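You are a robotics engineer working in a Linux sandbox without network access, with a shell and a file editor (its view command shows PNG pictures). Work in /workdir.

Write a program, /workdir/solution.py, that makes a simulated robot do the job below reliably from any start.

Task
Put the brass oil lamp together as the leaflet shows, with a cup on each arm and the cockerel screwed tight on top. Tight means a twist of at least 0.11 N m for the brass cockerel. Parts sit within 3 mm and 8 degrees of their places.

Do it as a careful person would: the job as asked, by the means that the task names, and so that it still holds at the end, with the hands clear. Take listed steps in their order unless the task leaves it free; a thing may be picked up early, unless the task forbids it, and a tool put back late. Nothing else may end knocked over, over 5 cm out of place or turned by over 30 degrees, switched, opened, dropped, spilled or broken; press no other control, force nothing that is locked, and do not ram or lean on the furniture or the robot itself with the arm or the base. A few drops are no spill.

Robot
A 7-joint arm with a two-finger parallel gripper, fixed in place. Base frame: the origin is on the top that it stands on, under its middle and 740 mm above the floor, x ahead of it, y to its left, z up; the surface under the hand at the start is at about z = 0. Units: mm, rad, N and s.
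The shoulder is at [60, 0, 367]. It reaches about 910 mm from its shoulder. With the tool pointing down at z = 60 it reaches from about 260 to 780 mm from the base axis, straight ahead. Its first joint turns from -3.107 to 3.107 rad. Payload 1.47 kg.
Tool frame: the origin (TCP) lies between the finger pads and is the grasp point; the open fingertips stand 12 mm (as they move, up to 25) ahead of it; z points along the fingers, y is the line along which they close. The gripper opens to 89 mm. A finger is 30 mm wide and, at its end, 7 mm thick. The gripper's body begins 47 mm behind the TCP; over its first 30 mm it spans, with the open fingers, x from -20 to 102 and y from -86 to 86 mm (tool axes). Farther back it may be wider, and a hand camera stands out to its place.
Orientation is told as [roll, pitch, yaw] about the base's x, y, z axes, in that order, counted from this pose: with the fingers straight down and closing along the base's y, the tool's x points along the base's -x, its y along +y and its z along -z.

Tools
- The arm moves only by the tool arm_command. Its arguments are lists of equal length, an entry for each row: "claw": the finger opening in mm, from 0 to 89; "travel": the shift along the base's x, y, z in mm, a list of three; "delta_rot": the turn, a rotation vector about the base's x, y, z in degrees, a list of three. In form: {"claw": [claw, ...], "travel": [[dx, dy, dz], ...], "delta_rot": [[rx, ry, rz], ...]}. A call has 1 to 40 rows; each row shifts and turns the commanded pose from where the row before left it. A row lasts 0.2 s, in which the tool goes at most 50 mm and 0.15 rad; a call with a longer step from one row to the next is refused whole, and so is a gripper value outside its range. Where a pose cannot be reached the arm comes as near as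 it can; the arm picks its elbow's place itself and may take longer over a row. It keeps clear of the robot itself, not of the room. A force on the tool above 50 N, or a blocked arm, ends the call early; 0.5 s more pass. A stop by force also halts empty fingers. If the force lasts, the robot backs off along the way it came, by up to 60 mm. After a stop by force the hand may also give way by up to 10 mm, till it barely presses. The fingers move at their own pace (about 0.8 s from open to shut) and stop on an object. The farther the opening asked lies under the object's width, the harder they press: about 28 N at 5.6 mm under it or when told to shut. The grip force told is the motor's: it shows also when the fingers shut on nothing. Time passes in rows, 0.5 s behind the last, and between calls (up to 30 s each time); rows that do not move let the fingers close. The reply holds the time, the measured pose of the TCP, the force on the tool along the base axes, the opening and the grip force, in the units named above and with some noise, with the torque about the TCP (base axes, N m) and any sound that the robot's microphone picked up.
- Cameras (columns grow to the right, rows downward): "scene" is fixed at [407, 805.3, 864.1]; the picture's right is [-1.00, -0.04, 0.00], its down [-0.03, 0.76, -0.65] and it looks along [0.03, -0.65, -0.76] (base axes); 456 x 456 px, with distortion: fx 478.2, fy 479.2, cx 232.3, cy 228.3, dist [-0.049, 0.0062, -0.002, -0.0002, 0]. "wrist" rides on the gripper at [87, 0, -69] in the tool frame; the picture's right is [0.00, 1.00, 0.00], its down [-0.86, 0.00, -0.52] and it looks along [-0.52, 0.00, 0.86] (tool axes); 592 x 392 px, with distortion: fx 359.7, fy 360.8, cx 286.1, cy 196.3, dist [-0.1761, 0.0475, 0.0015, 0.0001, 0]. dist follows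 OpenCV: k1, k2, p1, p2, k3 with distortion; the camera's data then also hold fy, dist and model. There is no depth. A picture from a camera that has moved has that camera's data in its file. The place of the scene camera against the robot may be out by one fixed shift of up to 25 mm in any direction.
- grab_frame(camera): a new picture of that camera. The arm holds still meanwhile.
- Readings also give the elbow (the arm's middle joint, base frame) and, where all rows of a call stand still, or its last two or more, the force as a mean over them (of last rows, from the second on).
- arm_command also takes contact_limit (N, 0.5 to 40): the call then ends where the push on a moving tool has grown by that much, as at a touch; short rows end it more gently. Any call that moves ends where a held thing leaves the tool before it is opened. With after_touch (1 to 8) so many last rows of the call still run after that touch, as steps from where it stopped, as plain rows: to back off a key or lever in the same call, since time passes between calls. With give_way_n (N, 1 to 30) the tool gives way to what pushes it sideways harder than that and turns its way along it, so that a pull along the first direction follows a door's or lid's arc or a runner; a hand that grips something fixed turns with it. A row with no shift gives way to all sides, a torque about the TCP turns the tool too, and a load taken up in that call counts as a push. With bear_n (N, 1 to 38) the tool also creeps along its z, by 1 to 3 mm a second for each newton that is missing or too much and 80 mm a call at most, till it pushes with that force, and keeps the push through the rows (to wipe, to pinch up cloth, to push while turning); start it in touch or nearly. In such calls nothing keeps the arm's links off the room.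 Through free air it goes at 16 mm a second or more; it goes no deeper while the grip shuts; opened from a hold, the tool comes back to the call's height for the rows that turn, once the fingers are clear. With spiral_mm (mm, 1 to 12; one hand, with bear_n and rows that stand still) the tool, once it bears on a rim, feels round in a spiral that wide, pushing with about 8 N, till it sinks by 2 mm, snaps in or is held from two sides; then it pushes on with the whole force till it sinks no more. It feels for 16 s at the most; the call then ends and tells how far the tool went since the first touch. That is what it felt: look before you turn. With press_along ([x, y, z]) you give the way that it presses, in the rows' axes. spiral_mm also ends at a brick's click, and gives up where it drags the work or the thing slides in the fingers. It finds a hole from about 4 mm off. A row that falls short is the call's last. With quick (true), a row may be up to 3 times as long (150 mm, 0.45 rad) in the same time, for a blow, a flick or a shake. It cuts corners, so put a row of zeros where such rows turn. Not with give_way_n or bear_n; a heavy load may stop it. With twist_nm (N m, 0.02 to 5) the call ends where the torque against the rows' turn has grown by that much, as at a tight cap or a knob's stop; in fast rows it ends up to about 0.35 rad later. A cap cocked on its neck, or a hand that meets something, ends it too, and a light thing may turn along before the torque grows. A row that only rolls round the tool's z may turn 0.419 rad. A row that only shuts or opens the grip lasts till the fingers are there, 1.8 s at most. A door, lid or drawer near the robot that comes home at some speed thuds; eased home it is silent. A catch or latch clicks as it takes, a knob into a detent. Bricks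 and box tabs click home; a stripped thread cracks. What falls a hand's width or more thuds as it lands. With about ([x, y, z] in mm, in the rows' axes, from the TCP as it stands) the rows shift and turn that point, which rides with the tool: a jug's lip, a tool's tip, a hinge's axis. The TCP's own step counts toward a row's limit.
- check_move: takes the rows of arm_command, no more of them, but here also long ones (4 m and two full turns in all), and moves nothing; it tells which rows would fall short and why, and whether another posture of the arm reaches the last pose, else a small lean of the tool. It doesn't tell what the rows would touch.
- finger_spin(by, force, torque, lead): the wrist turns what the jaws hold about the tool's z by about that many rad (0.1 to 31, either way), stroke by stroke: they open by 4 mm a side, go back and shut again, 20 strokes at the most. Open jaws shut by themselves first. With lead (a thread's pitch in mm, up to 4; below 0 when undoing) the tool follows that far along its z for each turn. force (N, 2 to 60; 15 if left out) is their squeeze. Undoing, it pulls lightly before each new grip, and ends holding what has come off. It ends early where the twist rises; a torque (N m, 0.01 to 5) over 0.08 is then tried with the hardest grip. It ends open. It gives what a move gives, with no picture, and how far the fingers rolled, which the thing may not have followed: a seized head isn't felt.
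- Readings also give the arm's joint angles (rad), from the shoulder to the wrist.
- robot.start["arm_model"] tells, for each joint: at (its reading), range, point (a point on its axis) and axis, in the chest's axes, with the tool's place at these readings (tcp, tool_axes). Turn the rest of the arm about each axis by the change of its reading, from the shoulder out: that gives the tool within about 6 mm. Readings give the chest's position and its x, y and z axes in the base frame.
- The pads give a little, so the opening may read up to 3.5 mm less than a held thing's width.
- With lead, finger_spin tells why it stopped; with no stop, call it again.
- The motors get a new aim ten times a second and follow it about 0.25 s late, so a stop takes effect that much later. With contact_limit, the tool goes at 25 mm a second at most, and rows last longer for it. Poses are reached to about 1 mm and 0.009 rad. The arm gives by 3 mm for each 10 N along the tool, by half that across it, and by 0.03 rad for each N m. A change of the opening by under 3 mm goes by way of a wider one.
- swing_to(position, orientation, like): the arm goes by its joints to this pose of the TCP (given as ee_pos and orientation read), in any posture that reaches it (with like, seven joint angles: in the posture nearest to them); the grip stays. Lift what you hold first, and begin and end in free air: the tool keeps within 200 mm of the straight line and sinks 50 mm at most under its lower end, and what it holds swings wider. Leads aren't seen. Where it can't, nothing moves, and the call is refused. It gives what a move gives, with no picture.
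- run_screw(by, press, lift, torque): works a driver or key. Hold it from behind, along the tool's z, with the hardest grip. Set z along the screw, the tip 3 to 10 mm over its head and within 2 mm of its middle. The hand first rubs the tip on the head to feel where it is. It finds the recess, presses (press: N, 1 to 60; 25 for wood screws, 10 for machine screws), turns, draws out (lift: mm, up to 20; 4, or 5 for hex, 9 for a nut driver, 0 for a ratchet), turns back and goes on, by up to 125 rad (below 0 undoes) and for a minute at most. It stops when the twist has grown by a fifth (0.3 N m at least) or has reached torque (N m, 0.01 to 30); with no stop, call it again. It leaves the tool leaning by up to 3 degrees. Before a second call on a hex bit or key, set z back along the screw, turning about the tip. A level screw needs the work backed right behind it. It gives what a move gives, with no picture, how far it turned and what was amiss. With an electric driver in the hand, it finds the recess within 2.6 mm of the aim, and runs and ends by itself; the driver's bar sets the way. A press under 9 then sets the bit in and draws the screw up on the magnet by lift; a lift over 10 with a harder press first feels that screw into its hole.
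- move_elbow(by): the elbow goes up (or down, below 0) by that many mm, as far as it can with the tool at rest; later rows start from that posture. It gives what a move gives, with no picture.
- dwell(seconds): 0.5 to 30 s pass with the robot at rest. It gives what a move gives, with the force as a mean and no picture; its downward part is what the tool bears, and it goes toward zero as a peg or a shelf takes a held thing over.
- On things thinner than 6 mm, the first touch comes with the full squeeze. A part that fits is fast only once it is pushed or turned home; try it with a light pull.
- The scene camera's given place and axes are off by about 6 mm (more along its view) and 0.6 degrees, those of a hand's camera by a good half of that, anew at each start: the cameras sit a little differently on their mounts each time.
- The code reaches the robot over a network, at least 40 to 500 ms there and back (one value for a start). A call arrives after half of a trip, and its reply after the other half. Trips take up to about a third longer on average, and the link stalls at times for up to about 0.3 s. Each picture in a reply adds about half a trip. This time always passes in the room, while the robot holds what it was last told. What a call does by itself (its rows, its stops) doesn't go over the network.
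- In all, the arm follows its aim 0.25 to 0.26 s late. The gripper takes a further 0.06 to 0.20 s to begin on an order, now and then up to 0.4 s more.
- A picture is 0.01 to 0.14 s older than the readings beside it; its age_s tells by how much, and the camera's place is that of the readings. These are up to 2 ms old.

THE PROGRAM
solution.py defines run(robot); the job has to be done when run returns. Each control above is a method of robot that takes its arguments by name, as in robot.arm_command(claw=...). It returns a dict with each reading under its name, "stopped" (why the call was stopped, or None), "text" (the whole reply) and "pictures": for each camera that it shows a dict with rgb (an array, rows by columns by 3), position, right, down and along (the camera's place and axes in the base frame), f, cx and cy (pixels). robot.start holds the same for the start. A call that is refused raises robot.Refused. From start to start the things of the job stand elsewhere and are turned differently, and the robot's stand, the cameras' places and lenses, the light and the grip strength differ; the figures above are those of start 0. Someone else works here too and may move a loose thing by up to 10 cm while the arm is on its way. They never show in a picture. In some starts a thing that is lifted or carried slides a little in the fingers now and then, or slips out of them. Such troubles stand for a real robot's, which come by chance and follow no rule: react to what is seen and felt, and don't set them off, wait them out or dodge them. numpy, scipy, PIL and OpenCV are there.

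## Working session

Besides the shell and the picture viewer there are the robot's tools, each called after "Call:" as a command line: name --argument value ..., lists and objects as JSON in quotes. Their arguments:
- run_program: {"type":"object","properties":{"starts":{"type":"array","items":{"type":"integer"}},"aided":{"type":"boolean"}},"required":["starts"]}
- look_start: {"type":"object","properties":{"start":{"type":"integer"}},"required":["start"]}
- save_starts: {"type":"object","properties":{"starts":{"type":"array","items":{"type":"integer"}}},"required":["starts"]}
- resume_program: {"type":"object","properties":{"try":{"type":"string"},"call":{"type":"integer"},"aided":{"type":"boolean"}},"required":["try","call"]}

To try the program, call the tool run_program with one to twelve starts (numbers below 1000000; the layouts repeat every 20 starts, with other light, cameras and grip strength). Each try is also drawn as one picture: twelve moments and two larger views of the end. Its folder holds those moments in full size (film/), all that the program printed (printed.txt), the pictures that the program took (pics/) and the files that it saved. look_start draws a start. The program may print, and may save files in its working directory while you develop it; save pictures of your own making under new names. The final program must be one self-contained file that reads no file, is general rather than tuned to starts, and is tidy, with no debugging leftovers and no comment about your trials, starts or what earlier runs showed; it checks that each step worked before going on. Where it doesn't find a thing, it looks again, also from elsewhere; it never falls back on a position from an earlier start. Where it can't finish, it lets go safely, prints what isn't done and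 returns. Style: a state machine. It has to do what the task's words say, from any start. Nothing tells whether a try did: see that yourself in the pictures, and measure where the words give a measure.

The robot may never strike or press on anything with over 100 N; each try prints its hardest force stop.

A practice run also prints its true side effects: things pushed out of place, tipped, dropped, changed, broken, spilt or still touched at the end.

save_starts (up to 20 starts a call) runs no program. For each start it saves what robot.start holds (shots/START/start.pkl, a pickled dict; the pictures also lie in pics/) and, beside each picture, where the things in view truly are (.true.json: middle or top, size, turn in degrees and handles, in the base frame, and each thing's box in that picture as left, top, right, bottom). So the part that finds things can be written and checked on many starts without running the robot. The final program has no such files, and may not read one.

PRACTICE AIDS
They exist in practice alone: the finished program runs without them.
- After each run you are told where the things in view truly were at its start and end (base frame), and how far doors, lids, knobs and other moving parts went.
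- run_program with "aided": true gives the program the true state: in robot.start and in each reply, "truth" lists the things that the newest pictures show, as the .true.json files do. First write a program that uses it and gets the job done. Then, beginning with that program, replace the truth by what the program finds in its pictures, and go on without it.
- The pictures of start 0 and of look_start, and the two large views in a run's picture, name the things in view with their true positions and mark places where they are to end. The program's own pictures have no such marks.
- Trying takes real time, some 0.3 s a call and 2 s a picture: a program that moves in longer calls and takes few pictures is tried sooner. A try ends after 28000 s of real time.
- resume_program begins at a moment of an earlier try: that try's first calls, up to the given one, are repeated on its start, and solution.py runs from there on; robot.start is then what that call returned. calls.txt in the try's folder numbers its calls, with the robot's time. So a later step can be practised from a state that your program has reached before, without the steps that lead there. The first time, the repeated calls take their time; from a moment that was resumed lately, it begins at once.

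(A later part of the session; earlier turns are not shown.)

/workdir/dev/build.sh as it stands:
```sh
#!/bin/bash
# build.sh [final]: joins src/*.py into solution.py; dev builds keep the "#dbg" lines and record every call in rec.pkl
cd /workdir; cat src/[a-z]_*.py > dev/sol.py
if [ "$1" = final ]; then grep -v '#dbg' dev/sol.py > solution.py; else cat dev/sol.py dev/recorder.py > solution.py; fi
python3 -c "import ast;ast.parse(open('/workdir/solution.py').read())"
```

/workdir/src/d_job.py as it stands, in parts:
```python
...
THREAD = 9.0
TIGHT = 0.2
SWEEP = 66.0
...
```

```bash
cd /workdir; cut -c1-170 runs/012_start18/log.txt | grep -v guess; sed -n '/RELEASE cockerel/,/MEASURE cup/p' runs/012_start9/log.txt | cut -c1-170 | head -60
```

```text
[0] SURVEY  0.0
[13] leaflet [ 504.64 -377.21] 0.7915037
[13] CALIBRATE  17.1
[23] [-2.39 -1.13 -6.7  -0.16 -0.22  0.17] pan [ 333.08 -246.17]; foot [ 589.8  -188.03]; column [ 219.61 -385.7 ]; cup [ 845.68 -277.06]; cup [ 730.01 -311.18]; bead [43
[23]   sees foot [0.95] [466.] [ 0.42  0.03 -0.39]
[23] CHOOSE  54.3
[23] MEASURE pan 54.3
[27] [0.98] [ 332.85 -246.25   -0.05]
[27] PICK pan 75.8
[29]   sees pan [0.97] [832.] [-1.29  0.96 -0.62]
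[29] [ 332.46 -245.93   -0.04] (26, 40) heading -226.0 True [-0.73  0.67 -0.02  1.89  0.04  1.28  0.02]
[31] None [0.48 0.27 0.35]
[32]   sees pan [0.79] [761.] [-2.33  1.62 -1.12]
[33] width 24.8 27.3 [-0.8, 0.6, 1.0]
[36] in hand 24.8 [0. 0. 0.] [-0. -0.  0.] 0.64
[36] CARRY pan 88.6
[38] over [ 589.8  -188.03   40.  ] 24.8 75.0 [-0.61  0.55  0.    1.56  0.67  1.37  0.97]
[39] in hand 24.8 [0. 0. 0.] [-0. -0.  0.] 0.5
[39]   sees foot [0.86] [172.] [ 0.12 -0.06 -0.19]
[39] LOWER pan 94.1
[43]   None [  0.56  -0.06 158.64] [-0.1, -0.8, -3.0]
[44]   None [  0.36   0.14 118.84] [2.4, -1.4, -2.1]
[45]   None [-0.14 -0.46 79.14] [2.7, -1.6, -1.5]
[46]   None [-0.24 -0.16 39.24] [2.4, -3.1, -1.1]
[47]   None [0.26 0.04 5.04] [0.6, -2.5, -1.7]
[48]   stopped in row 7:  [ 0.06  0.04 -0.16] [0.2, -2.0, -2.2]
[48] RELEASE pan 113.9
[51] VERIFY pan 121.6
[55] lamp [0.87] [ 590.25 -187.87   -0.14] [ 0.45  0.17 -0.  ]
[55] pan [1.] [669.] [ 0.39  0.68 39.34] [0.01 0.3  1.58]
[55] CHOOSE pan 126.9
[55] MEASURE column 126.9
[60] [0.89] [ 219.99 -384.62    0.03]
[60] PICK column 140.4
[63]   sees column [0.81] [350.] [ 0.49  0.1  -0.52]
[63] [ 220.05 -384.67   -0.13] (28, 40) heading 23.0 True [-1.47  0.4  -0.02  2.24  0.85  0.97  0.59]
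[65] None [ 0.11  0.7  -0.17]
[66]   sees column [0.89] [279.] [ 1.65  1.11 -1.42]
[67] width 27.4 28.1 [0.2, -0.5, 0.6]
[70] in hand 27.4 [0. 0. 0.] [ 0. -0.  0.] 0.63
[70] CARRY column 154.9
[72] over [ 590.02 -187.95   62.  ] 27.4 45.0 [-0.56  0.24 -0.02  1.94  0.85  1.    1.27]
[73] in hand 27.4 [0. 0. 0.] [ 0. -0.  0.] 0.54
[73]   sees foot [0.91] [96.] [-0.32 -0.44  0.48]
[73] LOWER column 161.0
[77]   None [  0.24   0.36 136.65] [-0.3, -0.2, -3.2]
[78]   None [-0.06  0.26 96.85] [0.0, -0.1, -2.4]
[79]   None [-0.16  0.26 56.55] [-0.1, -0.3, -3.6]
[80]   None [-0.26  0.16 17.45] [-0.2, 0.0, -3.3]
[81]   None [-0.26 -0.04  5.05] [-0.2, 0.4, -2.5]
[82]   stopped in row 7:  [ 0.34  0.16 -0.05] [0.1, -0.7, -2.8]
[82] RELEASE column 180.7
[85] VERIFY column 188.2
[89] lamp [0.87] [ 589.93 -187.9    -0.38] [-0.09  0.05 -0.  ]
[89] column [0.95] [101.] [ 0.71 -0.24 61.67] [ 0.12 -0.17 -4.49]
[89] CHOOSE column 195.7
[89] MEASURE cup 195.7
[93] [0.95] [ 846.45 -277.33   -0.24]
[93] PICK cup 209.5
[95]   sees cup [0.9] [159.] [ 0.2  -0.02  0.19]
[95] [ 846.55 -277.38   -0.29] (46, -55) heading -225.0 False [-0.24  1.32 -0.15  0.9  -1.36  0.33  1.78]
[97] None [-0.17 -0.24  0.4 ]
[98]   sees cup [0.98] [213.] [-0.03  0.06 -0.32]
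[99] width 45.6 28.2 [-0.1, 0.7, 0.6]
[102] in hand 45.6 [-0.  0.  0.] [-0.  0.  0.] 0.5
[102] PUT_DOWN cup 226.9
[106] in hand 45.6 [-0.  0.  0.] [-0.  0.  0.] 0.48
[111] CHOOSE cup 243.5
[111] MEASURE branch 243.5
[115] [0.82] [ 136.02 -280.44   -0.08]
[115] PICK branch 255.4
[117]   sees branch [0.87] [786.] [ 0.13  0.33 -0.52]
[117] [ 136.08 -280.2    -0.47] (27.4, 35) heading -160.0 True [-0.99  0.19  0.    2.7  -1.04  0.7  -0.38]
[119] None [-0.   -0.07  0.05]
[120]   sees branch [0.82] [802.] [ 0.4  -0.08 -0.11]
[121] width 27.4 28.0 [-0.3, 0.1, -0.2]
[124] in hand 26.9 [-0.18 -0.   -0.39] [-0.   0.6 -3.2] 0.63
[124] CARRY branch 268.0
[126] over [ 589.98 -187.92  128.  ] 26.9 -57.0 [-0.31  0.15  0.04  2.18 -0.94  0.5  -1.65]
[127] in hand 26.9 [-0.22 -0.   -0.49] [-0.   0.6 -2.7] 0.4
[127]   sees foot [0.8] [226.] [-1.1   1.46  1.24]
[127] LOWER branch 274.9
[130]   None [ 0.09 -0.21 69.99] [-0.6, -0.8, -3.2]
[131]   None [ 0.19  0.39 29.99] [0.2, -0.2, -2.8]
[132]   None [ 0.29 -0.01  5.69] [3.5, -0.1, -3.6]
[133]   stopped in row 8:  [ 0.39 -0.61 -0.81] [0.3, 1.1, -1.9]
[133] RELEASE branch 290.1
[136] VERIFY branch 295.9
[140] lamp [0.81] [ 589.58 -187.98   -0.35] [-0.4  -0.06 -0.  ]
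[140] branch [0.92] [577.] [ -0.52  -0.03 127.58] [-0.01 -0.03 -1.44]
[140] CHOOSE branch 303.1
[140] MEASURE bead 303.1
[144] [0.93] [434.91 -79.14   0.05]
[144] PICK bead 312.3
[146]   sees bead [0.96] [201.] [0.03 0.24 0.04]
[146] [434.91 -79.04   0.01] (32, 15) heading -191.0 True [-0.23  0.36  0.03  2.32 -0.03  0.73  0.  ]
[148] None [0.21 0.25 0.09]
[149]   sees bead [0.85] [301.] [0.14 0.   0.06]
[150] width 31.5 27.5 [0.2, -0.9, 0.1]
[153] in hand 31.5 [ 0.  0. -0.] [ 0.  0. -0.] 0.68
[153] CARRY bead 325.3
[155] over [ 589.78 -187.95  154.  ] 31.5 -105.0 [-0.29  0.37  0.05  1.77 -0.33  1.03 -1.37]
[156] in hand 31.5 [ 0.  0. -0.] [ 0.  0. -0.] 0.53
[156]   sees foot [0.8] [824.] [-0.44 -1.01 -1.73]
[156] LOWER bead 331.1
[159]   None [ 0.03  0.23 43.18] [0.0, 1.0, -2.3]
[160]   None [0.13 0.23 4.88] [3.3, -0.5, -1.1]
[161]   stopped in row 7:  [ 0.33 -0.37 -0.32] [0.5, -0.4, -0.3]
[161] RELEASE bead 341.9
[164] VERIFY bead 347.3
[168] lamp [0.83] [ 589.86 -187.76    0.  ] [0.08 0.19 0.  ]
[168] bead [0.87] [181.] [  0.87  -0.6  153.44] [-0.57 -0.68 -6.79]
[168] branch [0.9] [512.] [ -0.09  -0.21 127.73] [ 0.05  0.23 -0.04]
[168] CHOOSE bead 356.5
[168] MEASURE cockerel 356.5
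[172] [0.77] [311.22 -17.59   0.07]
[172] PICK cockerel 365.9
[174]   sees cockerel [0.8] [203.] [-0.3  -0.84 -0.75]
[174] [311.2  -17.78   0.13] (29.6, 15) heading -113.0 True [-0.02 -0.18  0.07  2.91 -0.42  0.56 -0.75]
[176] None [ 0.1  -0.02 -0.7 ]
[177]   sees cockerel [0.93] [268.] [ 0.16 -0.23  0.06]
[178] width 29.7 28.0 [0.5, 0.0, -0.4]
[181] in hand 29.7 [-0.  0.  0.] [ 0.  0. -0.] 0.53
[181] CARRY cockerel 381.0
[183] over [ 589.82 -187.86  190.  ] 29.7 -72.0 [-0.28  0.28  0.01  1.93 -0.32  0.81 -1.94]
[184] in hand 29.7 [-0.  0.  0.] [ 0.  0. -0.] 0.44
[184]   sees foot [0.8] [770.] [-0.08  0.37 -0.44]
[184] LOWER cockerel 386.9
[188]   None [ 0.5  -0.28  8.39] [1.3, 0.3, -2.1]
[189]   stopped in row 4:  [ 0.6  -0.18  7.49] [2.4, 1.3, -2.2]
[189] RELEASE cockerel 396.6
[192] VERIFY cockerel 402.2
[198] lamp [0.83] [ 589.87 -188.12   -0.24] [ 0.05 -0.26 -0.  ]
[198] cockerel [0.85] [403.] [  0.24  -0.14 197.76] [-0.06  0.55 -0.92]
[198] branch [0.93] [516.] [ -0.29  -0.26 127.62] [-0.08 -0.2  -0.1 ]
[198] CHOOSE cockerel 412.6
[198] SCREW cockerel 412.6
[204] regrip 28.9 [0.15 0.49 0.2 ] [2.7, 1.2, 0.0] [-0.01, -0.02, 0.03]
[205]   None [ 0.85  0.09 36.9 ] [0.5, 2.1, 6.4] [0.03, 0.13, -0.01] 0.581
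[211] regrip 28.7 [ 0.85 -0.61 -0.1 ] [1.9, 0.0, 0.4] [0.0, -0.06, -0.02]
[212]   None [ 0.25  0.79 36.  ] [-2.7, 2.4, 5.5] [-0.01, 0.07, -0.01] 0.579
[216] regrip 28.7 [ 0.55  0.39 -0.2 ] [0.7, 0.7, 0.0] [0.04, -0.02, 0.02]
[217]   None [ 0.45  0.19 35.  ] [1.3, 0.1, 4.6] [0.04, 0.11, 0.04] 0.581
[220] regrip 28.8 [ 0.45  0.39 -0.4 ] [2.9, 0.2, -0.4] [0.01, -0.03, -0.03]
[221]   None [ 0.65  0.09 34.1 ] [0.7, 0.7, 4.6] [0.06, 0.07, 0.0] 0.581
[224] regrip 28.9 [ 0.15  0.59 -0.3 ] [3.1, 1.5, 0.0] [-0.04, -0.06, 0.03]
[225]   None [ 0.75 -0.31 33.4 ] [-0.6, 1.8, 6.5] [0.03, 0.12, -0.01] 0.585
[228] regrip 28.8 [0.55 0.19 0.  ] [0.4, 0.0, 0.3] [-0.01, -0.01, -0.04]
[229]   None [ 0.65 -0.01 33.1 ] [-0.6, 1.5, 5.2] [0.03, 0.14, 0.02] 0.576
[232] regrip 28.8 [0.55 0.19 0.  ] [0.9, 0.8, -0.9] [-0.01, -0.03, -0.02]
[233]   None [ 0.45  0.39 32.4 ] [-2.9, 1.8, 5.1] [0.03, 0.11, 0.02] 0.579
[236] regrip 29.0 [0.35 0.39 0.1 ] [0.6, 0.6, -0.2] [0.01, -0.02, -0.01]
[237]   None [ 0.65 -0.01 31.7 ] [-0.2, 1.1, 4.1] [0.07, 0.15, 0.01] 0.585
[240] regrip 28.9 [0.55 0.29 0.3 ] [2.5, 0.9, 0.5] [0.01, -0.01, 0.02]
[241]   None [ 0.55 -0.01 31.2 ] [0.6, 1.3, 4.3] [0.02, 0.09, -0.04] 0.574
[244] regrip 28.6 [ 0.45  0.29 -0.  ] [0.5, -0.3, 0.1] [0.12, -0.02, 0.02]
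[245]   None [ 0.75 -0.21 30.2 ] [-1.3, 2.3, 6.4] [0.01, 0.17, 0.01] 0.585
[248] regrip 28.6 [0.45 0.09 0.1 ] [2.7, 0.6, -0.2] [-0.12, -0.01, 0.03]
[249]   None [ 0.65 -0.01 29.6 ] [0.7, 1.9, 4.8] [0.05, 0.14, -0.05] 0.592
[252] regrip 28.9 [0.45 0.29 0.26] [1.3, 0.8, -0.6] [0.12, -0.05, 0.02]
[253]   None [ 0.75 -0.31 29.5 ] [0.6, 1.0, 4.7] [0.02, 0.13, -0.02] 0.585
[256] regrip 28.9 [ 0.55  0.39 -0.14] [1.0, 0.4, 0.2] [0.0, -0.01, 0.03]
[257]   stopped in row 3: the torque g [ 0.55  0.39 29.7 ] [0.5, -0.3, 0.0] [-0.03, 0.02, 0.07] -2.272
[258]   stopped in row 4: the torque g [ 0.65  0.39 29.7 ] [-0.1, 0.1, 0.6] [0.05, -0.04, -0.12] -2.18
[259] screwed True [0.03 0.12 0.  ]
[261] VERIFY cockerel 610.3
[267] lamp [0.8] [ 589.34 -188.67   -0.36] [-0.5  -0.69 -0.  ]
[267] cockerel [0.76] [381.] [  0.19  -0.44 189.78] [-0.22  0.65 -2.19]
[267] branch [0.81] [464.] [ -0.59  -0.95 127.15] [ 0.2  -0.09  0.64]
[267] CHOOSE cockerel 621.3
[267] MEASURE cup 621.3
[272] [0.86] [ 730.64 -311.3    -0.27]
[272] PICK cup 633.1
[275]   sees cup [0.97] [210.] [-0.29  0.15 -0.58]
[275] [ 730.54 -311.19   -0.55] (46, 15) heading 15.0 True [-0.47  1.13 -0.02  1.02  0.28  0.81  2.23]
[277] None [ 0.27  0.32 -0.34]
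[278]   sees cup [0.97] [259.] [ 0.15  0.14 -0.36]
[279] width 45.6 28.0 [-1.0, -0.3, -0.1]
[282] in hand 45.6 [ 0.  0. -0.] [ 0.  0. -0.] 0.62
[282] CARRY cup 648.7
[284] over [ 620.07 -245.26  137.03] 45.6 90.0 [-0.46  0.7  -0.06  1.37  0.28  1.22  0.95]
[285] in hand 45.6 [ 0.  0. -0.] [ 0.  0. -0.] 0.57
[285]   sees foot [0.74] [720.] [ 0.17  1.23 -0.55]
[285] LOWER cup 653.9
[287]   None [0.33 0.08 4.9 ] [0.4, -0.1, -1.0]
[288]   stopped in row 6:  [0.53 0.08 1.1 ] [-0.5, 1.3, -0.4]
[288] RELEASE cup 661.5
[291] VERIFY cup 666.4
[295] lamp [0.77] [ 589.65 -187.96    0.  ] [0.06 0.37 0.  ]
[295] cup [0.9] [188.] [ 30.06 -56.53 137.7 ] [ 0.82  0.25 -1.33]
[295] branch [0.91] [381.] [ -0.59  -0.16 127.74] [-0.09  0.33 -0.56]
[295] CHOOSE cup 671.9
[295] MEASURE cup 671.9
[302] [0.95] [ 734.02 -191.26   -0.06]
[302] PICK cup 688.1
[305]   sees cup [0.96] [208.] [0.47 0.04 0.24]
[305] [ 734.24 -191.33   -0.02] (46, 15) heading -80.0 True [-0.2   1.04 -0.02  1.17 -0.3   0.85 -1.77]
[307] None [-0.32  0.16 -0.74]
[308]   sees cup [0.98] [260.] [ 0.28  0.44 -0.01]
[309] width 45.0 27.2 [-0.3, 0.3, 0.7]
[312] in hand 45.0 [-0. -0.  0.] [-0. -0. -0.] 0.57
[312] CARRY cup 702.4
[314] over [ 622.52 -133.76  137.67] 45.0 -120.0 [-0.11  0.55 -0.04  1.61 -0.25  1.09 -1.06]
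[315] in hand 45.0 [-0. -0.  0.] [-0. -0. -0.] 0.47
[315]   sees foot [0.81] [611.] [-0.47 -1.16 -1.52]
[315] LOWER cup 707.3
[318]   None [ 0.25 -0.05  4.75] [0.7, -0.6, -1.5]
[319]   stopped in row 8:  [ 1.05 -0.55  0.05] [-0.4, -0.1, -0.2]
[319] RELEASE cup 716.1
[322] VERIFY cup 721.1
[328] lamp [0.78] [ 589.68 -188.28   -0.01] [ 0.06 -0.14 -0.  ]
[328] cup [0.86] [148.] [ 32.73  53.94 137.5 ] [-0.22  0.97  4.28]
[328] branch [0.8] [257.] [  0.15  -0.55 127.19] [ 0.58 -0.3   1.23]
[328] CHOOSE cup 731.0
[328] MEASURE cup 731.0
[332] [0.93] [ 432.11 -295.86   -0.54]
[332] PICK cup 739.2
[334]   sees cup [0.97] [211.] [-0.    0.34 -0.43]
[334] [ 432.06 -295.74   -0.46] (46, 15) heading -239.0 True [-0.68  0.58 -0.03  1.95  0.13  0.87  0.22]
[336] None [ 0.04  0.13 -0.04]
[337]   sees cup [0.94] [257.] [-0.13  0.59 -1.43]
[338] width 45.3 27.8 [-0.2, -1.1, -0.4]
[341] in hand 45.3 [ 0.  0. -0.] [-0.  0.  0.] 0.7
[341] CARRY cup 751.5
[343] over [ 525.8  -188.57  137.15] 45.3 30.0 [-0.4   0.18 -0.05  2.21  0.38  0.64  1.88]
[344] in hand 45.3 [ 0.  0. -0.] [-0.  0.  0.] 0.47
[344]   sees foot [0.74] [870.] [ 0.85  0.51 -0.82]
[344] LOWER cup 757.2
[346]   stopped in row 6:  [ 0.12  0.93 10.93] [0.4, 0.6, -0.4]
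[347]   stopped in row 3:  [-0.28  0.83 10.93] [0.1, 0.6, -0.1]
[348] in hand 45.3 [ 0.26 -0.   -0.  ] [-0.  -0.6 -0. ] 0.49
[349]   nudge [ 0.17  0.85 10.1 ] [-1.5, 2.5, 4.7] chest axes: [[1.0, 0.0, 0.0001], [0.0, 1.0, 0.0], [-0.0001, 0.0, 1.0]]
[350]   None [-0.83  0.45  0.8 ] [-0.7, 3.3, 0.3]
[351]   stopped in row 3:  [-0.33  0.55  0.3 ] [-1.1, 2.3, 0.8]
[351] RELEASE cup 769.8
[354] VERIFY cup 774.7
[360] lamp [0.83] [ 589.76 -187.85   -0.16] [ 0.1   0.37 -0.  ]
[360] cup [0.95] [195.] [-63.85   1.32 137.58] [ 0.06 -0.06 -0.68]
[360] branch [0.94] [231.] [ -0.24   0.1  127.37] [-0.1   0.19 -0.95]
[360] CHOOSE cup 784.1
[360] INSPECT cup 784.1
[366] pan [0.99] [816.] [ 0.02  0.36 -0.6 ] 0.3
[366] column [0.91] [55.] [ 0.73 -0.52 -0.46] 0.1
[366] cup [0.93] [286.] [0.13 1.49 0.14] 0.6
[366] cup [0.95] [200.] [0.44 0.4  0.28] 0.3
[366] bead [0.97] [99.] [ 0.39 -0.26 -0.4 ] 0.5
[366] cup [0.96] [189.] [ 0.1  -0.95 -0.3 ] 1.2
[366] cockerel [0.82] [452.] [ 0.35  0.28 -0.02] 0.5
[366] branch [0.83] [319.] [-0.12 -0.39  0.05] 0.3
[160] RELEASE cockerel 354.2
[163] VERIFY cockerel 359.6
[167] lamp [0.7] [277.65 364.46   0.03] [0.2  0.09 0.  ]
[167] cockerel [0.71] [429.] [ -0.67  -0.44 197.87] [-0.99 -0.02 -1.89]
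[167] branch [0.8] [484.] [  0.11  -0.47 128.02] [-0.14  0.13 -0.26]
[167] CHOOSE cockerel 365.9
[167] SCREW cockerel 365.9
[171] regrip 28.8 [-0.25  0.19 -0.21] [0.5, 1.1, 0.1] [0.04, 0.03, 0.0]
[172]   None [-1.95  0.39 36.6 ] [-5.3, 1.4, 4.0] [-0.01, 0.08, -0.02] 1.068
[175] regrip 29.0 [0.05 0.49 0.69] [0.2, 1.6, 1.1] [0.01, 0.0, 0.0]
[176]   None [-1.75  0.49 36.7 ] [-5.1, -0.5, 4.9] [0.01, 0.08, 0.0] 1.056
[179] regrip 28.8 [-0.05  0.29 -0.11] [-0.2, 0.8, 0.5] [0.02, 0.0, -0.01]
[180]   None [-1.65  0.59 35.3 ] [-5.8, -1.5, 5.3] [-0.04, 0.03, -0.01] 1.059
[183] regrip 28.8 [-0.15  0.29  0.29] [-0.5, 2.4, -0.5] [-0.03, -0.01, 0.03]
[184]   None [-1.55  0.69 35.2 ] [-4.4, -0.2, 5.7] [-0.05, -0.02, 0.04] 1.058
[188] regrip 28.7 [0.35 0.49 0.19] [-0.8, -0.2, -0.1] [-0.02, 0.02, 0.0]
[189]   None [-1.85  0.79 34.5 ] [-5.8, -0.2, 4.6] [-0.04, 0.06, 0.02] 1.056
[192] regrip 29.0 [-0.25  0.49 -0.31] [0.0, 0.9, -0.4] [-0.03, -0.03, -0.01]
[193]   None [-1.25  0.69 33.4 ] [-4.7, -2.9, 4.9] [-0.02, 0.02, 0.01] 1.068
[199] regrip 29.0 [-0.05  0.49  0.09] [0.2, 3.0, 0.2] [0.03, -0.02, 0.01]
[200]   None [-1.35  0.49 33.1 ] [-3.1, 1.1, 4.1] [-0.05, 0.01, 0.02] 1.063
[203] regrip 28.9 [-0.15  0.59 -0.11] [0.0, 3.1, -0.2] [0.02, 0.0, -0.02]
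[204]   None [-1.15  0.59 32.2 ] [-4.3, -1.1, 5.6] [0.03, 0.0, 0.01] 1.068
[207] regrip 28.8 [0.15 0.49 0.09] [-0.3, 1.3, -0.4] [0.02, -0.03, 0.01]
[208]   None [-1.25  0.69 31.7 ] [-4.3, -1.4, 4.7] [-0.02, 0.07, 0.01] 1.07
[211] regrip 28.6 [ 0.15  0.39 -0.21] [-0.7, 1.0, -0.1] [0.0, -0.01, 0.01]
[212]   None [-1.55  0.59 30.6 ] [-3.9, -1.8, 5.2] [0.07, 0.09, 0.04] 1.07
[215] regrip 28.8 [0.15 0.49 0.19] [-0.5, 2.3, 0.0] [0.03, 0.05, 0.02]
[216]   None [-0.95  0.59 30.5 ] [-2.2, -0.7, 3.2] [0.05, 0.0, 0.03] 1.073
[222] regrip 29.1 [-0.05  0.69 -0.11] [-0.4, -0.8, 0.0] [0.03, 0.09, 0.02]
[223]   None [-1.15  0.79 29.7 ] [-3.5, -2.8, 6.3] [0.02, 0.09, 0.05] 1.075
[226] regrip 28.7 [ 0.05  0.49 -0.14] [0.7, 1.4, 0.0] [0.04, 0.01, 0.08]
[227]   stopped in row 3: the torque g [ 0.05  0.39 29.6 ] [-0.6, 0.7, 0.2] [0.01, -0.08, -0.06] -1.908
[228]   stopped in row 4: the torque g [ 0.05  0.39 29.6 ] [0.0, 1.6, 0.6] [-0.02, -0.07, -0.18] -1.822
[229] screwed True [-0.11 -0.07 -0.1 ]
[231] VERIFY cockerel 564.1
[235] lamp [0.75] [277.98 364.57   0.07] [0.43 0.16 0.  ]
[235] cockerel [0.72] [417.] [ -0.56   0.15 190.18] [-0.2   0.17 -1.14]
[235] branch [0.88] [577.] [  0.31  -0.11 128.11] [-0.02  0.06 -0.01]
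[235] CHOOSE cockerel 570.4
[235] MEASURE cup 570.4
```

View /workdir/runs/012_start18/film.png

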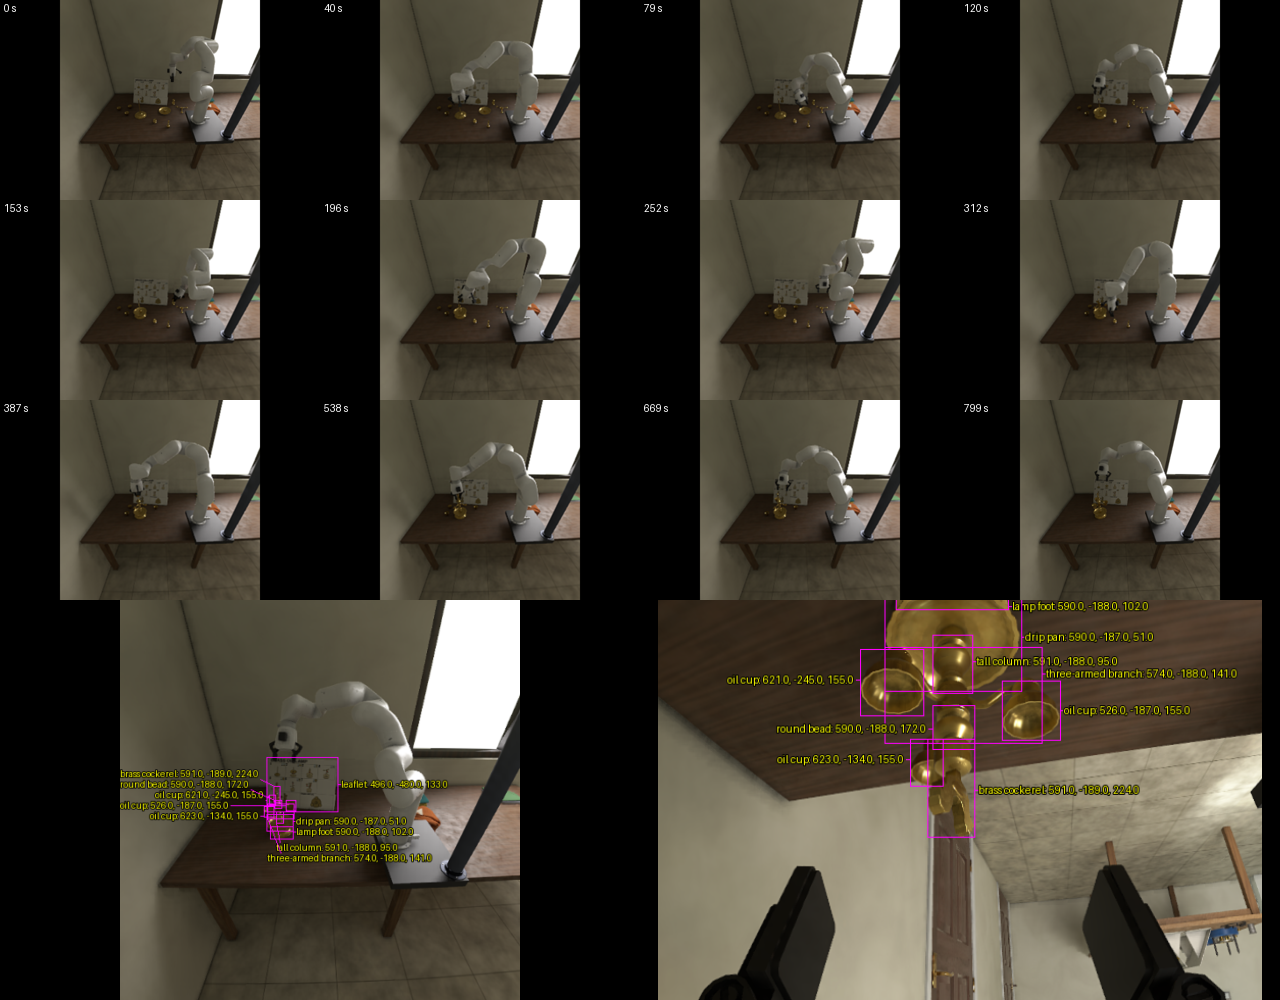

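```bash
cd /workdir; sed -i 's/^TIGHT = 0.2$/TIGHT = 0.24/' src/d_job.py; dev/build.sh
```

```text
(no output)
```

Call:
run_program --starts '[1,2,4,5,6,7,8,10,11,12]'

```text
start 1: the program ran to its end; ended at 779 s after 340 calls; force stops 0; side effects: none; picture: runs/013_start1/film.png
truly, at the start (base frame, mm): lamp foot middle [324.0, 154.0, 102.0], turned 163.0 degrees; drip pan middle [605.0, 116.0, 11.0], turned -129.0 degrees; tall column middle [523.0, 24.0, 33.0], turned -79.0 degrees; three-armed branch middle [273.0, -241.0, 13.0], turned -28.0 degrees; oil cup middle [434.0, 41.0, 17.0], turned 147.0 degrees; oil cup middle [666.0, 300.0, 17.0], turned -69.0 degrees; oil cup middle [475.0, 211.0, 17.0], turned 100.0 degrees; round bead middle [378.0, -143.0, 18.0], turned -27.0 degrees; brass cockerel middle [418.0, -36.0, 34.0], turned -36.0 degrees
truly, at the end (base frame, mm): lamp foot middle [323.0, 155.0, 102.0], turned 163.0 degrees; drip pan middle [323.0, 154.0, 51.0], turned -156.0 degrees; tall column middle [323.0, 155.0, 95.0], turned -86.0 degrees; three-armed branch middle [332.0, 168.0, 141.0], turned -33.0 degrees; oil cup middle [352.0, 98.0, 155.0], turned 159.0 degrees; oil cup middle [357.0, 208.0, 155.0], turned 85.0 degrees; oil cup middle [259.0, 158.0, 155.0], turned -63.0 degrees; round bead middle [323.0, 155.0, 172.0], turned -12.0 degrees; brass cockerel middle [322.0, 155.0, 224.0], turned -2.0 degrees
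The lamp is assembled.

start 2: the program ran to its end; ended at 458 s after 225 calls; force stops 0; side effects: none; picture: runs/013_start2/film.png
truly, at the start (base frame, mm): lamp foot middle [300.0, -131.0, 102.0], turned 17.0 degrees; drip pan middle [451.0, -318.0, 11.0], turned -25.0 degrees; tall column middle [260.0, -308.0, 33.0], turned -121.0 degrees; three-armed branch middle [52.0, -253.0, 13.0], turned 172.0 degrees; oil cup middle [617.0, -290.0, 17.0], turned 24.0 degrees; oil cup middle [470.0, -77.0, 17.0], turned -18.0 degrees; oil cup middle [775.0, -314.0, 17.0], turned -145.0 degrees; round bead middle [328.0, -304.0, 18.0], turned -105.0 degrees; brass cockerel middle [273.0, -386.0, 34.0], turned -97.0 degrees
truly, at the end (base frame, mm): three-armed branch middle [293.0, -145.0, 141.0], turned 154.0 degrees; oil cup middle [470.0, -77.0, 17.0], turned -18.0 degrees; oil cup middle [775.0, -314.0, 17.0], turned -145.0 degrees
The pan is not where it was; looking for it.
The pan is not where it was; looking for it.
The cockerel slipped from the fingers.
The cockerel is not where it was; looking for it.
Not found: cockerel.
Not on the lamp: cockerel, cup, cup, cup. The cockerel is not tight.

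start 4: the program ran to its end; ended at 696 s after 336 calls; force stops 0; side effects: none; picture: runs/013_start4/film.png
truly, at the start (base frame, mm): lamp foot middle [445.0, 104.0, 102.0], turned 32.0 degrees; drip pan middle [649.0, 230.0, 11.0], turned 24.0 degrees; tall column middle [322.0, 56.0, 33.0], turned -121.0 degrees; three-armed branch middle [378.0, -91.0, 13.0], turned -168.0 degrees; oil cup middle [430.0, 317.0, 17.0], turned 15.0 degrees; oil cup middle [559.0, 437.0, 17.0], turned 156.0 degrees; oil cup middle [735.0, 375.0, 17.0], turned 6.0 degrees; round bead middle [514.0, -36.0, 18.0], turned 110.0 degrees; brass cockerel middle [222.0, 18.0, 34.0], turned -152.0 degrees
truly, at the end (base frame, mm): lamp foot middle [445.0, 104.0, 102.0], turned 32.0 degrees; drip pan middle [445.0, 104.0, 51.0], turned 68.0 degrees; tall column middle [445.0, 104.0, 95.0], turned -97.0 degrees; three-armed branch middle [445.0, 87.0, 141.0], turned -178.0 degrees; oil cup middle [388.0, 134.0, 155.0], turned 22.0 degrees; oil cup middle [446.0, 39.0, 155.0], turned 127.0 degrees; oil cup middle [500.0, 137.0, 155.0], turned 147.0 degrees; round bead middle [445.0, 104.0, 172.0], turned 137.0 degrees; brass cockerel middle [445.0, 105.0, 224.0], turned -76.0 degrees; leaflet middle [721.0, -37.0, 133.0], turned -136.0 degrees
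The lamp is assembled.

start 5: the program ran to its end; ended at 776 s after 389 calls; force stops 0; side effects: none; picture: runs/013_start5/film.png
truly, at the start (base frame, mm): lamp foot middle [390.0, 198.0, 102.0], turned 65.0 degrees; drip pan middle [587.0, 111.0, 11.0], turned -44.0 degrees; tall column middle [455.0, 311.0, 33.0], turned -57.0 degrees; three-armed branch middle [242.0, -170.0, 13.0], turned 117.0 degrees; oil cup middle [502.0, -11.0, 17.0], turned -37.0 degrees; oil cup middle [675.0, 280.0, 17.0], turned 48.0 degrees; oil cup middle [752.0, 355.0, 17.0], turned 125.0 degrees; round bead middle [339.0, 52.0, 18.0], turned -150.0 degrees; brass cockerel middle [367.0, -25.0, 34.0], turned 74.0 degrees
truly, at the end (base frame, mm): lamp foot middle [390.0, 198.0, 102.0], turned 65.0 degrees; drip pan middle [389.0, 198.0, 51.0], turned -86.0 degrees; tall column middle [390.0, 198.0, 95.0], turned -85.0 degrees; three-armed branch middle [398.0, 184.0, 141.0], turned -149.0 degrees; oil cup middle [326.0, 197.0, 155.0], turned 35.0 degrees; oil cup middle [422.0, 143.0, 155.0], turned 109.0 degrees; oil cup middle [422.0, 254.0, 155.0], turned -76.0 degrees; round bead middle [389.0, 198.0, 172.0], turned -159.0 degrees; brass cockerel middle [390.0, 197.0, 224.0], turned 105.0 degrees
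The pan slipped from the fingers.
The pan is not where it was; looking for it.
The column is not where it was; looking for it.
The cup slipped from the fingers.
The cup is not where it was; looking for it.
The lamp is assembled.

start 6: the program ran to its end; ended at 804 s after 335 calls; force stops 0; side effects: none; picture: runs/013_start6/film.png
truly, at the start (base frame, mm): lamp foot middle [444.0, 51.0, 102.0], turned -122.0 degrees; drip pan middle [747.0, 166.0, 11.0], turned -16.0 degrees; tall column middle [536.0, 159.0, 33.0], turned -123.0 degrees; three-armed branch middle [257.0, -98.0, 13.0], turned 113.0 degrees; oil cup middle [776.0, 394.0, 17.0], turned 119.0 degrees; oil cup middle [491.0, 241.0, 17.0], turned -28.0 degrees; oil cup middle [678.0, 374.0, 17.0], turned 52.0 degrees; round bead middle [360.0, 133.0, 18.0], turned -143.0 degrees; brass cockerel middle [146.0, -241.0, 34.0], turned -126.0 degrees; leaflet middle [565.0, -173.0, 133.0], turned -126.0 degrees
truly, at the end (base frame, mm): lamp foot middle [444.0, 51.0, 102.0], turned -122.0 degrees; drip pan middle [445.0, 52.0, 51.0], turned -114.0 degrees; tall column middle [445.0, 52.0, 95.0], turned -150.0 degrees; three-armed branch middle [444.0, 36.0, 141.0], turned 180.0 degrees; oil cup middle [500.0, 83.0, 155.0], turned -94.0 degrees; oil cup middle [390.0, 84.0, 155.0], turned 142.0 degrees; oil cup middle [443.0, -12.0, 155.0], turned 89.0 degrees; round bead middle [444.0, 52.0, 172.0], turned -146.0 degrees; brass cockerel middle [444.0, 52.0, 224.0], turned -77.0 degrees
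The lamp is assembled.

start 7: the program ran to its end; ended at 512 s after 289 calls; force stops 0; side effects: lamp cockerel is still touched; picture: runs/013_start7/film.png
truly, at the start (base frame, mm): lamp foot middle [409.0, 169.0, 102.0], turned -147.0 degrees; drip pan middle [645.0, 190.0, 11.0], turned -142.0 degrees; tall column middle [530.0, 32.0, 33.0], turned 5.0 degrees; three-armed branch middle [351.0, -106.0, 13.0], turned -130.0 degrees; oil cup middle [538.0, 279.0, 17.0], turned 157.0 degrees; oil cup middle [681.0, 352.0, 17.0], turned -56.0 degrees; oil cup middle [822.0, 342.0, 17.0], turned -126.0 degrees; round bead middle [377.0, 36.0, 18.0], turned -149.0 degrees; brass cockerel middle [291.0, 93.0, 34.0], turned -133.0 degrees; leaflet middle [648.0, -104.0, 133.0], turned -130.0 degrees
truly, at the end (base frame, mm): lamp foot middle [409.0, 170.0, 102.0], turned -147.0 degrees; drip pan middle [409.0, 170.0, 51.0], turned 165.0 degrees; tall column middle [409.0, 169.0, 95.0], turned 16.0 degrees; three-armed branch middle [424.0, 166.0, 141.0], turned -106.0 degrees; oil cup middle [538.0, 279.0, 17.0], turned 157.0 degrees; oil cup middle [681.0, 352.0, 17.0], turned -56.0 degrees; oil cup middle [822.0, 342.0, 17.0], turned -126.0 degrees; round bead middle [410.0, 170.0, 172.0], turned -144.0 degrees; brass cockerel middle [512.0, 65.0, 480.0], turned -124.0 degrees; leaflet middle [648.0, -104.0, 133.0], turned -130.0 degrees
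CARRY: no clear way
PUT_DOWN: no clear way
PUT_DOWN: no clear way
PUT_DOWN: no clear way
PUT_DOWN: no clear way
PUT_DOWN: no clear way
PUT_DOWN: no clear way
PUT_DOWN: no clear way
PUT_DOWN: no clear way
PUT_DOWN: no clear way
PUT_DOWN: no clear way
PUT_DOWN: no clear way
PUT_DOWN: no clear way
Not on the lamp: cockerel, cup, cup, cup. The cockerel is not tight.

start 8: the program ran to its end; ended at 827 s after 384 calls; force stops 0; side effects: none; picture: runs/013_start8/film.png
truly, at the start (base frame, mm): lamp foot middle [356.0, 201.0, 102.0], turned -121.0 degrees; drip pan middle [596.0, 211.0, 11.0], turned 39.0 degrees; tall column middle [365.0, -94.0, 33.0], turned -87.0 degrees; three-armed branch middle [483.0, 52.0, 13.0], turned 41.0 degrees; oil cup middle [452.0, 383.0, 17.0], turned 111.0 degrees; oil cup middle [743.0, 444.0, 17.0], turned 119.0 degrees; oil cup middle [783.0, 348.0, 17.0], turned 97.0 degrees; round bead middle [320.0, 26.0, 18.0], turned -115.0 degrees; brass cockerel middle [216.0, -212.0, 34.0], turned -114.0 degrees
truly, at the end (base frame, mm): lamp foot middle [357.0, 202.0, 102.0], turned -121.0 degrees; drip pan middle [357.0, 202.0, 51.0], turned 97.0 degrees; tall column middle [356.0, 202.0, 95.0], turned -26.0 degrees; three-armed branch middle [341.0, 206.0, 141.0], turned 75.0 degrees; oil cup middle [373.0, 140.0, 155.0], turned 104.0 degrees; oil cup middle [401.0, 248.0, 155.0], turned -5.0 degrees; oil cup middle [294.0, 219.0, 155.0], turned 40.0 degrees; round bead middle [357.0, 202.0, 172.0], turned -70.0 degrees; brass cockerel middle [356.0, 203.0, 224.0], turned -74.0 degrees
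The column is not where it was; looking for it.
The bead slipped from the fingers.
The bead is not where it was; looking for it.
The lamp is assembled.

start 10: the program ran to its end; ended at 773 s after 371 calls; force stops 0; side effects: none; picture: runs/013_start10/film.png
truly, at the start (base frame, mm): lamp foot middle [284.0, 50.0, 102.0], turned -101.0 degrees; drip pan middle [640.0, 173.0, 11.0], turned 114.0 degrees; tall column middle [399.0, -23.0, 33.0], turned 2.0 degrees; three-armed branch middle [290.0, -250.0, 13.0], turned -72.0 degrees; oil cup middle [743.0, 426.0, 17.0], turned -146.0 degrees; oil cup middle [600.0, 341.0, 17.0], turned 18.0 degrees; oil cup middle [442.0, 214.0, 17.0], turned 55.0 degrees; round bead middle [462.0, -4.0, 18.0], turned 134.0 degrees; brass cockerel middle [159.0, -198.0, 34.0], turned -161.0 degrees; leaflet middle [665.0, -112.0, 133.0], turned -135.0 degrees
truly, at the end (base frame, mm): lamp foot middle [284.0, 51.0, 102.0], turned -101.0 degrees; drip pan middle [284.0, 51.0, 51.0], turned 65.0 degrees; tall column middle [284.0, 50.0, 95.0], turned 35.0 degrees; three-armed branch middle [296.0, 62.0, 141.0], turned -49.0 degrees; oil cup middle [332.0, 93.0, 155.0], turned -14.0 degrees; oil cup middle [296.0, -11.0, 155.0], turned -108.0 degrees; oil cup middle [223.0, 73.0, 155.0], turned 70.0 degrees; round bead middle [284.0, 51.0, 172.0], turned -172.0 degrees; brass cockerel middle [286.0, 51.0, 224.0], turned 178.0 degrees
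The column is not where it was; looking for it.
SCREW: the turn was stopped: stopped in row 26: the arm was blocked (arm near the robot's body); the commanded pose is now the measured one
SCREW: the turn was stopped: stopped in row 1: the arm was blocked (arm near the robot's body); the commanded pose is now the measured one
SCREW: the turn was stopped: stopped in row 2: the arm was blocked (arm near the robot's body); the commanded pose is now the measured one
SCREW: the turn was stopped: stopped in row 4: the arm was blocked (arm near the robot's body); the commanded pose is now the measured one
The lamp is assembled.

start 11: the program ran to its end; ended at 792 s after 351 calls; force stops 0; side effects: none; picture: runs/013_start11/film.png
truly, at the start (base frame, mm): lamp foot middle [311.0, 190.0, 102.0], turned 157.0 degrees; drip pan middle [634.0, 208.0, 11.0], turned -132.0 degrees; tall column middle [457.0, -66.0, 33.0], turned 140.0 degrees; three-armed branch middle [476.0, 87.0, 13.0], turned 104.0 degrees; oil cup middle [440.0, 270.0, 17.0], turned -105.0 degrees; oil cup middle [803.0, 291.0, 17.0], turned 17.0 degrees; oil cup middle [620.0, 408.0, 17.0], turned -37.0 degrees; round bead middle [440.0, -206.0, 18.0], turned -32.0 degrees; brass cockerel middle [264.0, -111.0, 34.0], turned -166.0 degrees; leaflet middle [737.0, -2.0, 133.0], turned -138.0 degrees
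truly, at the end (base frame, mm): lamp foot middle [311.0, 192.0, 102.0], turned 157.0 degrees; drip pan middle [311.0, 192.0, 51.0], turned -170.0 degrees; tall column middle [311.0, 192.0, 95.0], turned 163.0 degrees; three-armed branch middle [298.0, 184.0, 141.0], turned 120.0 degrees; oil cup middle [256.0, 160.0, 155.0], turned -55.0 degrees; oil cup middle [367.0, 160.0, 155.0], turned 142.0 degrees; oil cup middle [313.0, 256.0, 155.0], turned 105.0 degrees; round bead middle [312.0, 192.0, 172.0], turned 36.0 degrees; brass cockerel middle [311.0, 191.0, 224.0], turned 88.0 degrees
The cup slipped from the fingers.
The cup is not where it was; looking for it.
The lamp is assembled.

start 12: the program ran to its end; ended at 735 s after 373 calls; force stops 0; side effects: none; picture: runs/013_start12/film.png
truly, at the start (base frame, mm): lamp foot middle [509.0, 80.0, 102.0], turned 125.0 degrees; drip pan middle [504.0, 462.0, 11.0], turned 147.0 degrees; tall column middle [376.0, -108.0, 33.0], turned 53.0 degrees; three-armed branch middle [269.0, 102.0, 13.0], turned 87.0 degrees; oil cup middle [448.0, 236.0, 17.0], turned -62.0 degrees; oil cup middle [543.0, 297.0, 17.0], turned 74.0 degrees; oil cup middle [591.0, 192.0, 17.0], turned 26.0 degrees; round bead middle [320.0, -61.0, 18.0], turned -168.0 degrees; brass cockerel middle [229.0, -147.0, 34.0], turned 71.0 degrees; leaflet middle [524.0, -205.0, 133.0], turned -129.0 degrees
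truly, at the end (base frame, mm): lamp foot middle [511.0, 81.0, 102.0], turned 125.0 degrees; drip pan middle [511.0, 82.0, 51.0], turned 74.0 degrees; tall column middle [510.0, 81.0, 95.0], turned 127.0 degrees; three-armed branch middle [507.0, 97.0, 141.0], turned 15.0 degrees; oil cup middle [465.0, 36.0, 155.0], turned 77.0 degrees; oil cup middle [572.0, 65.0, 155.0], turned 84.0 degrees; oil cup middle [494.0, 144.0, 155.0], turned -2.0 degrees; round bead middle [511.0, 81.0, 172.0], turned 168.0 degrees; brass cockerel middle [510.0, 80.0, 224.0], turned 43.0 degrees; leaflet middle [524.0, -205.0, 133.0], turned -129.0 degrees
The column is not where it was; looking for it.
The cockerel is not where it was; looking for it.
The lamp is assembled.
```

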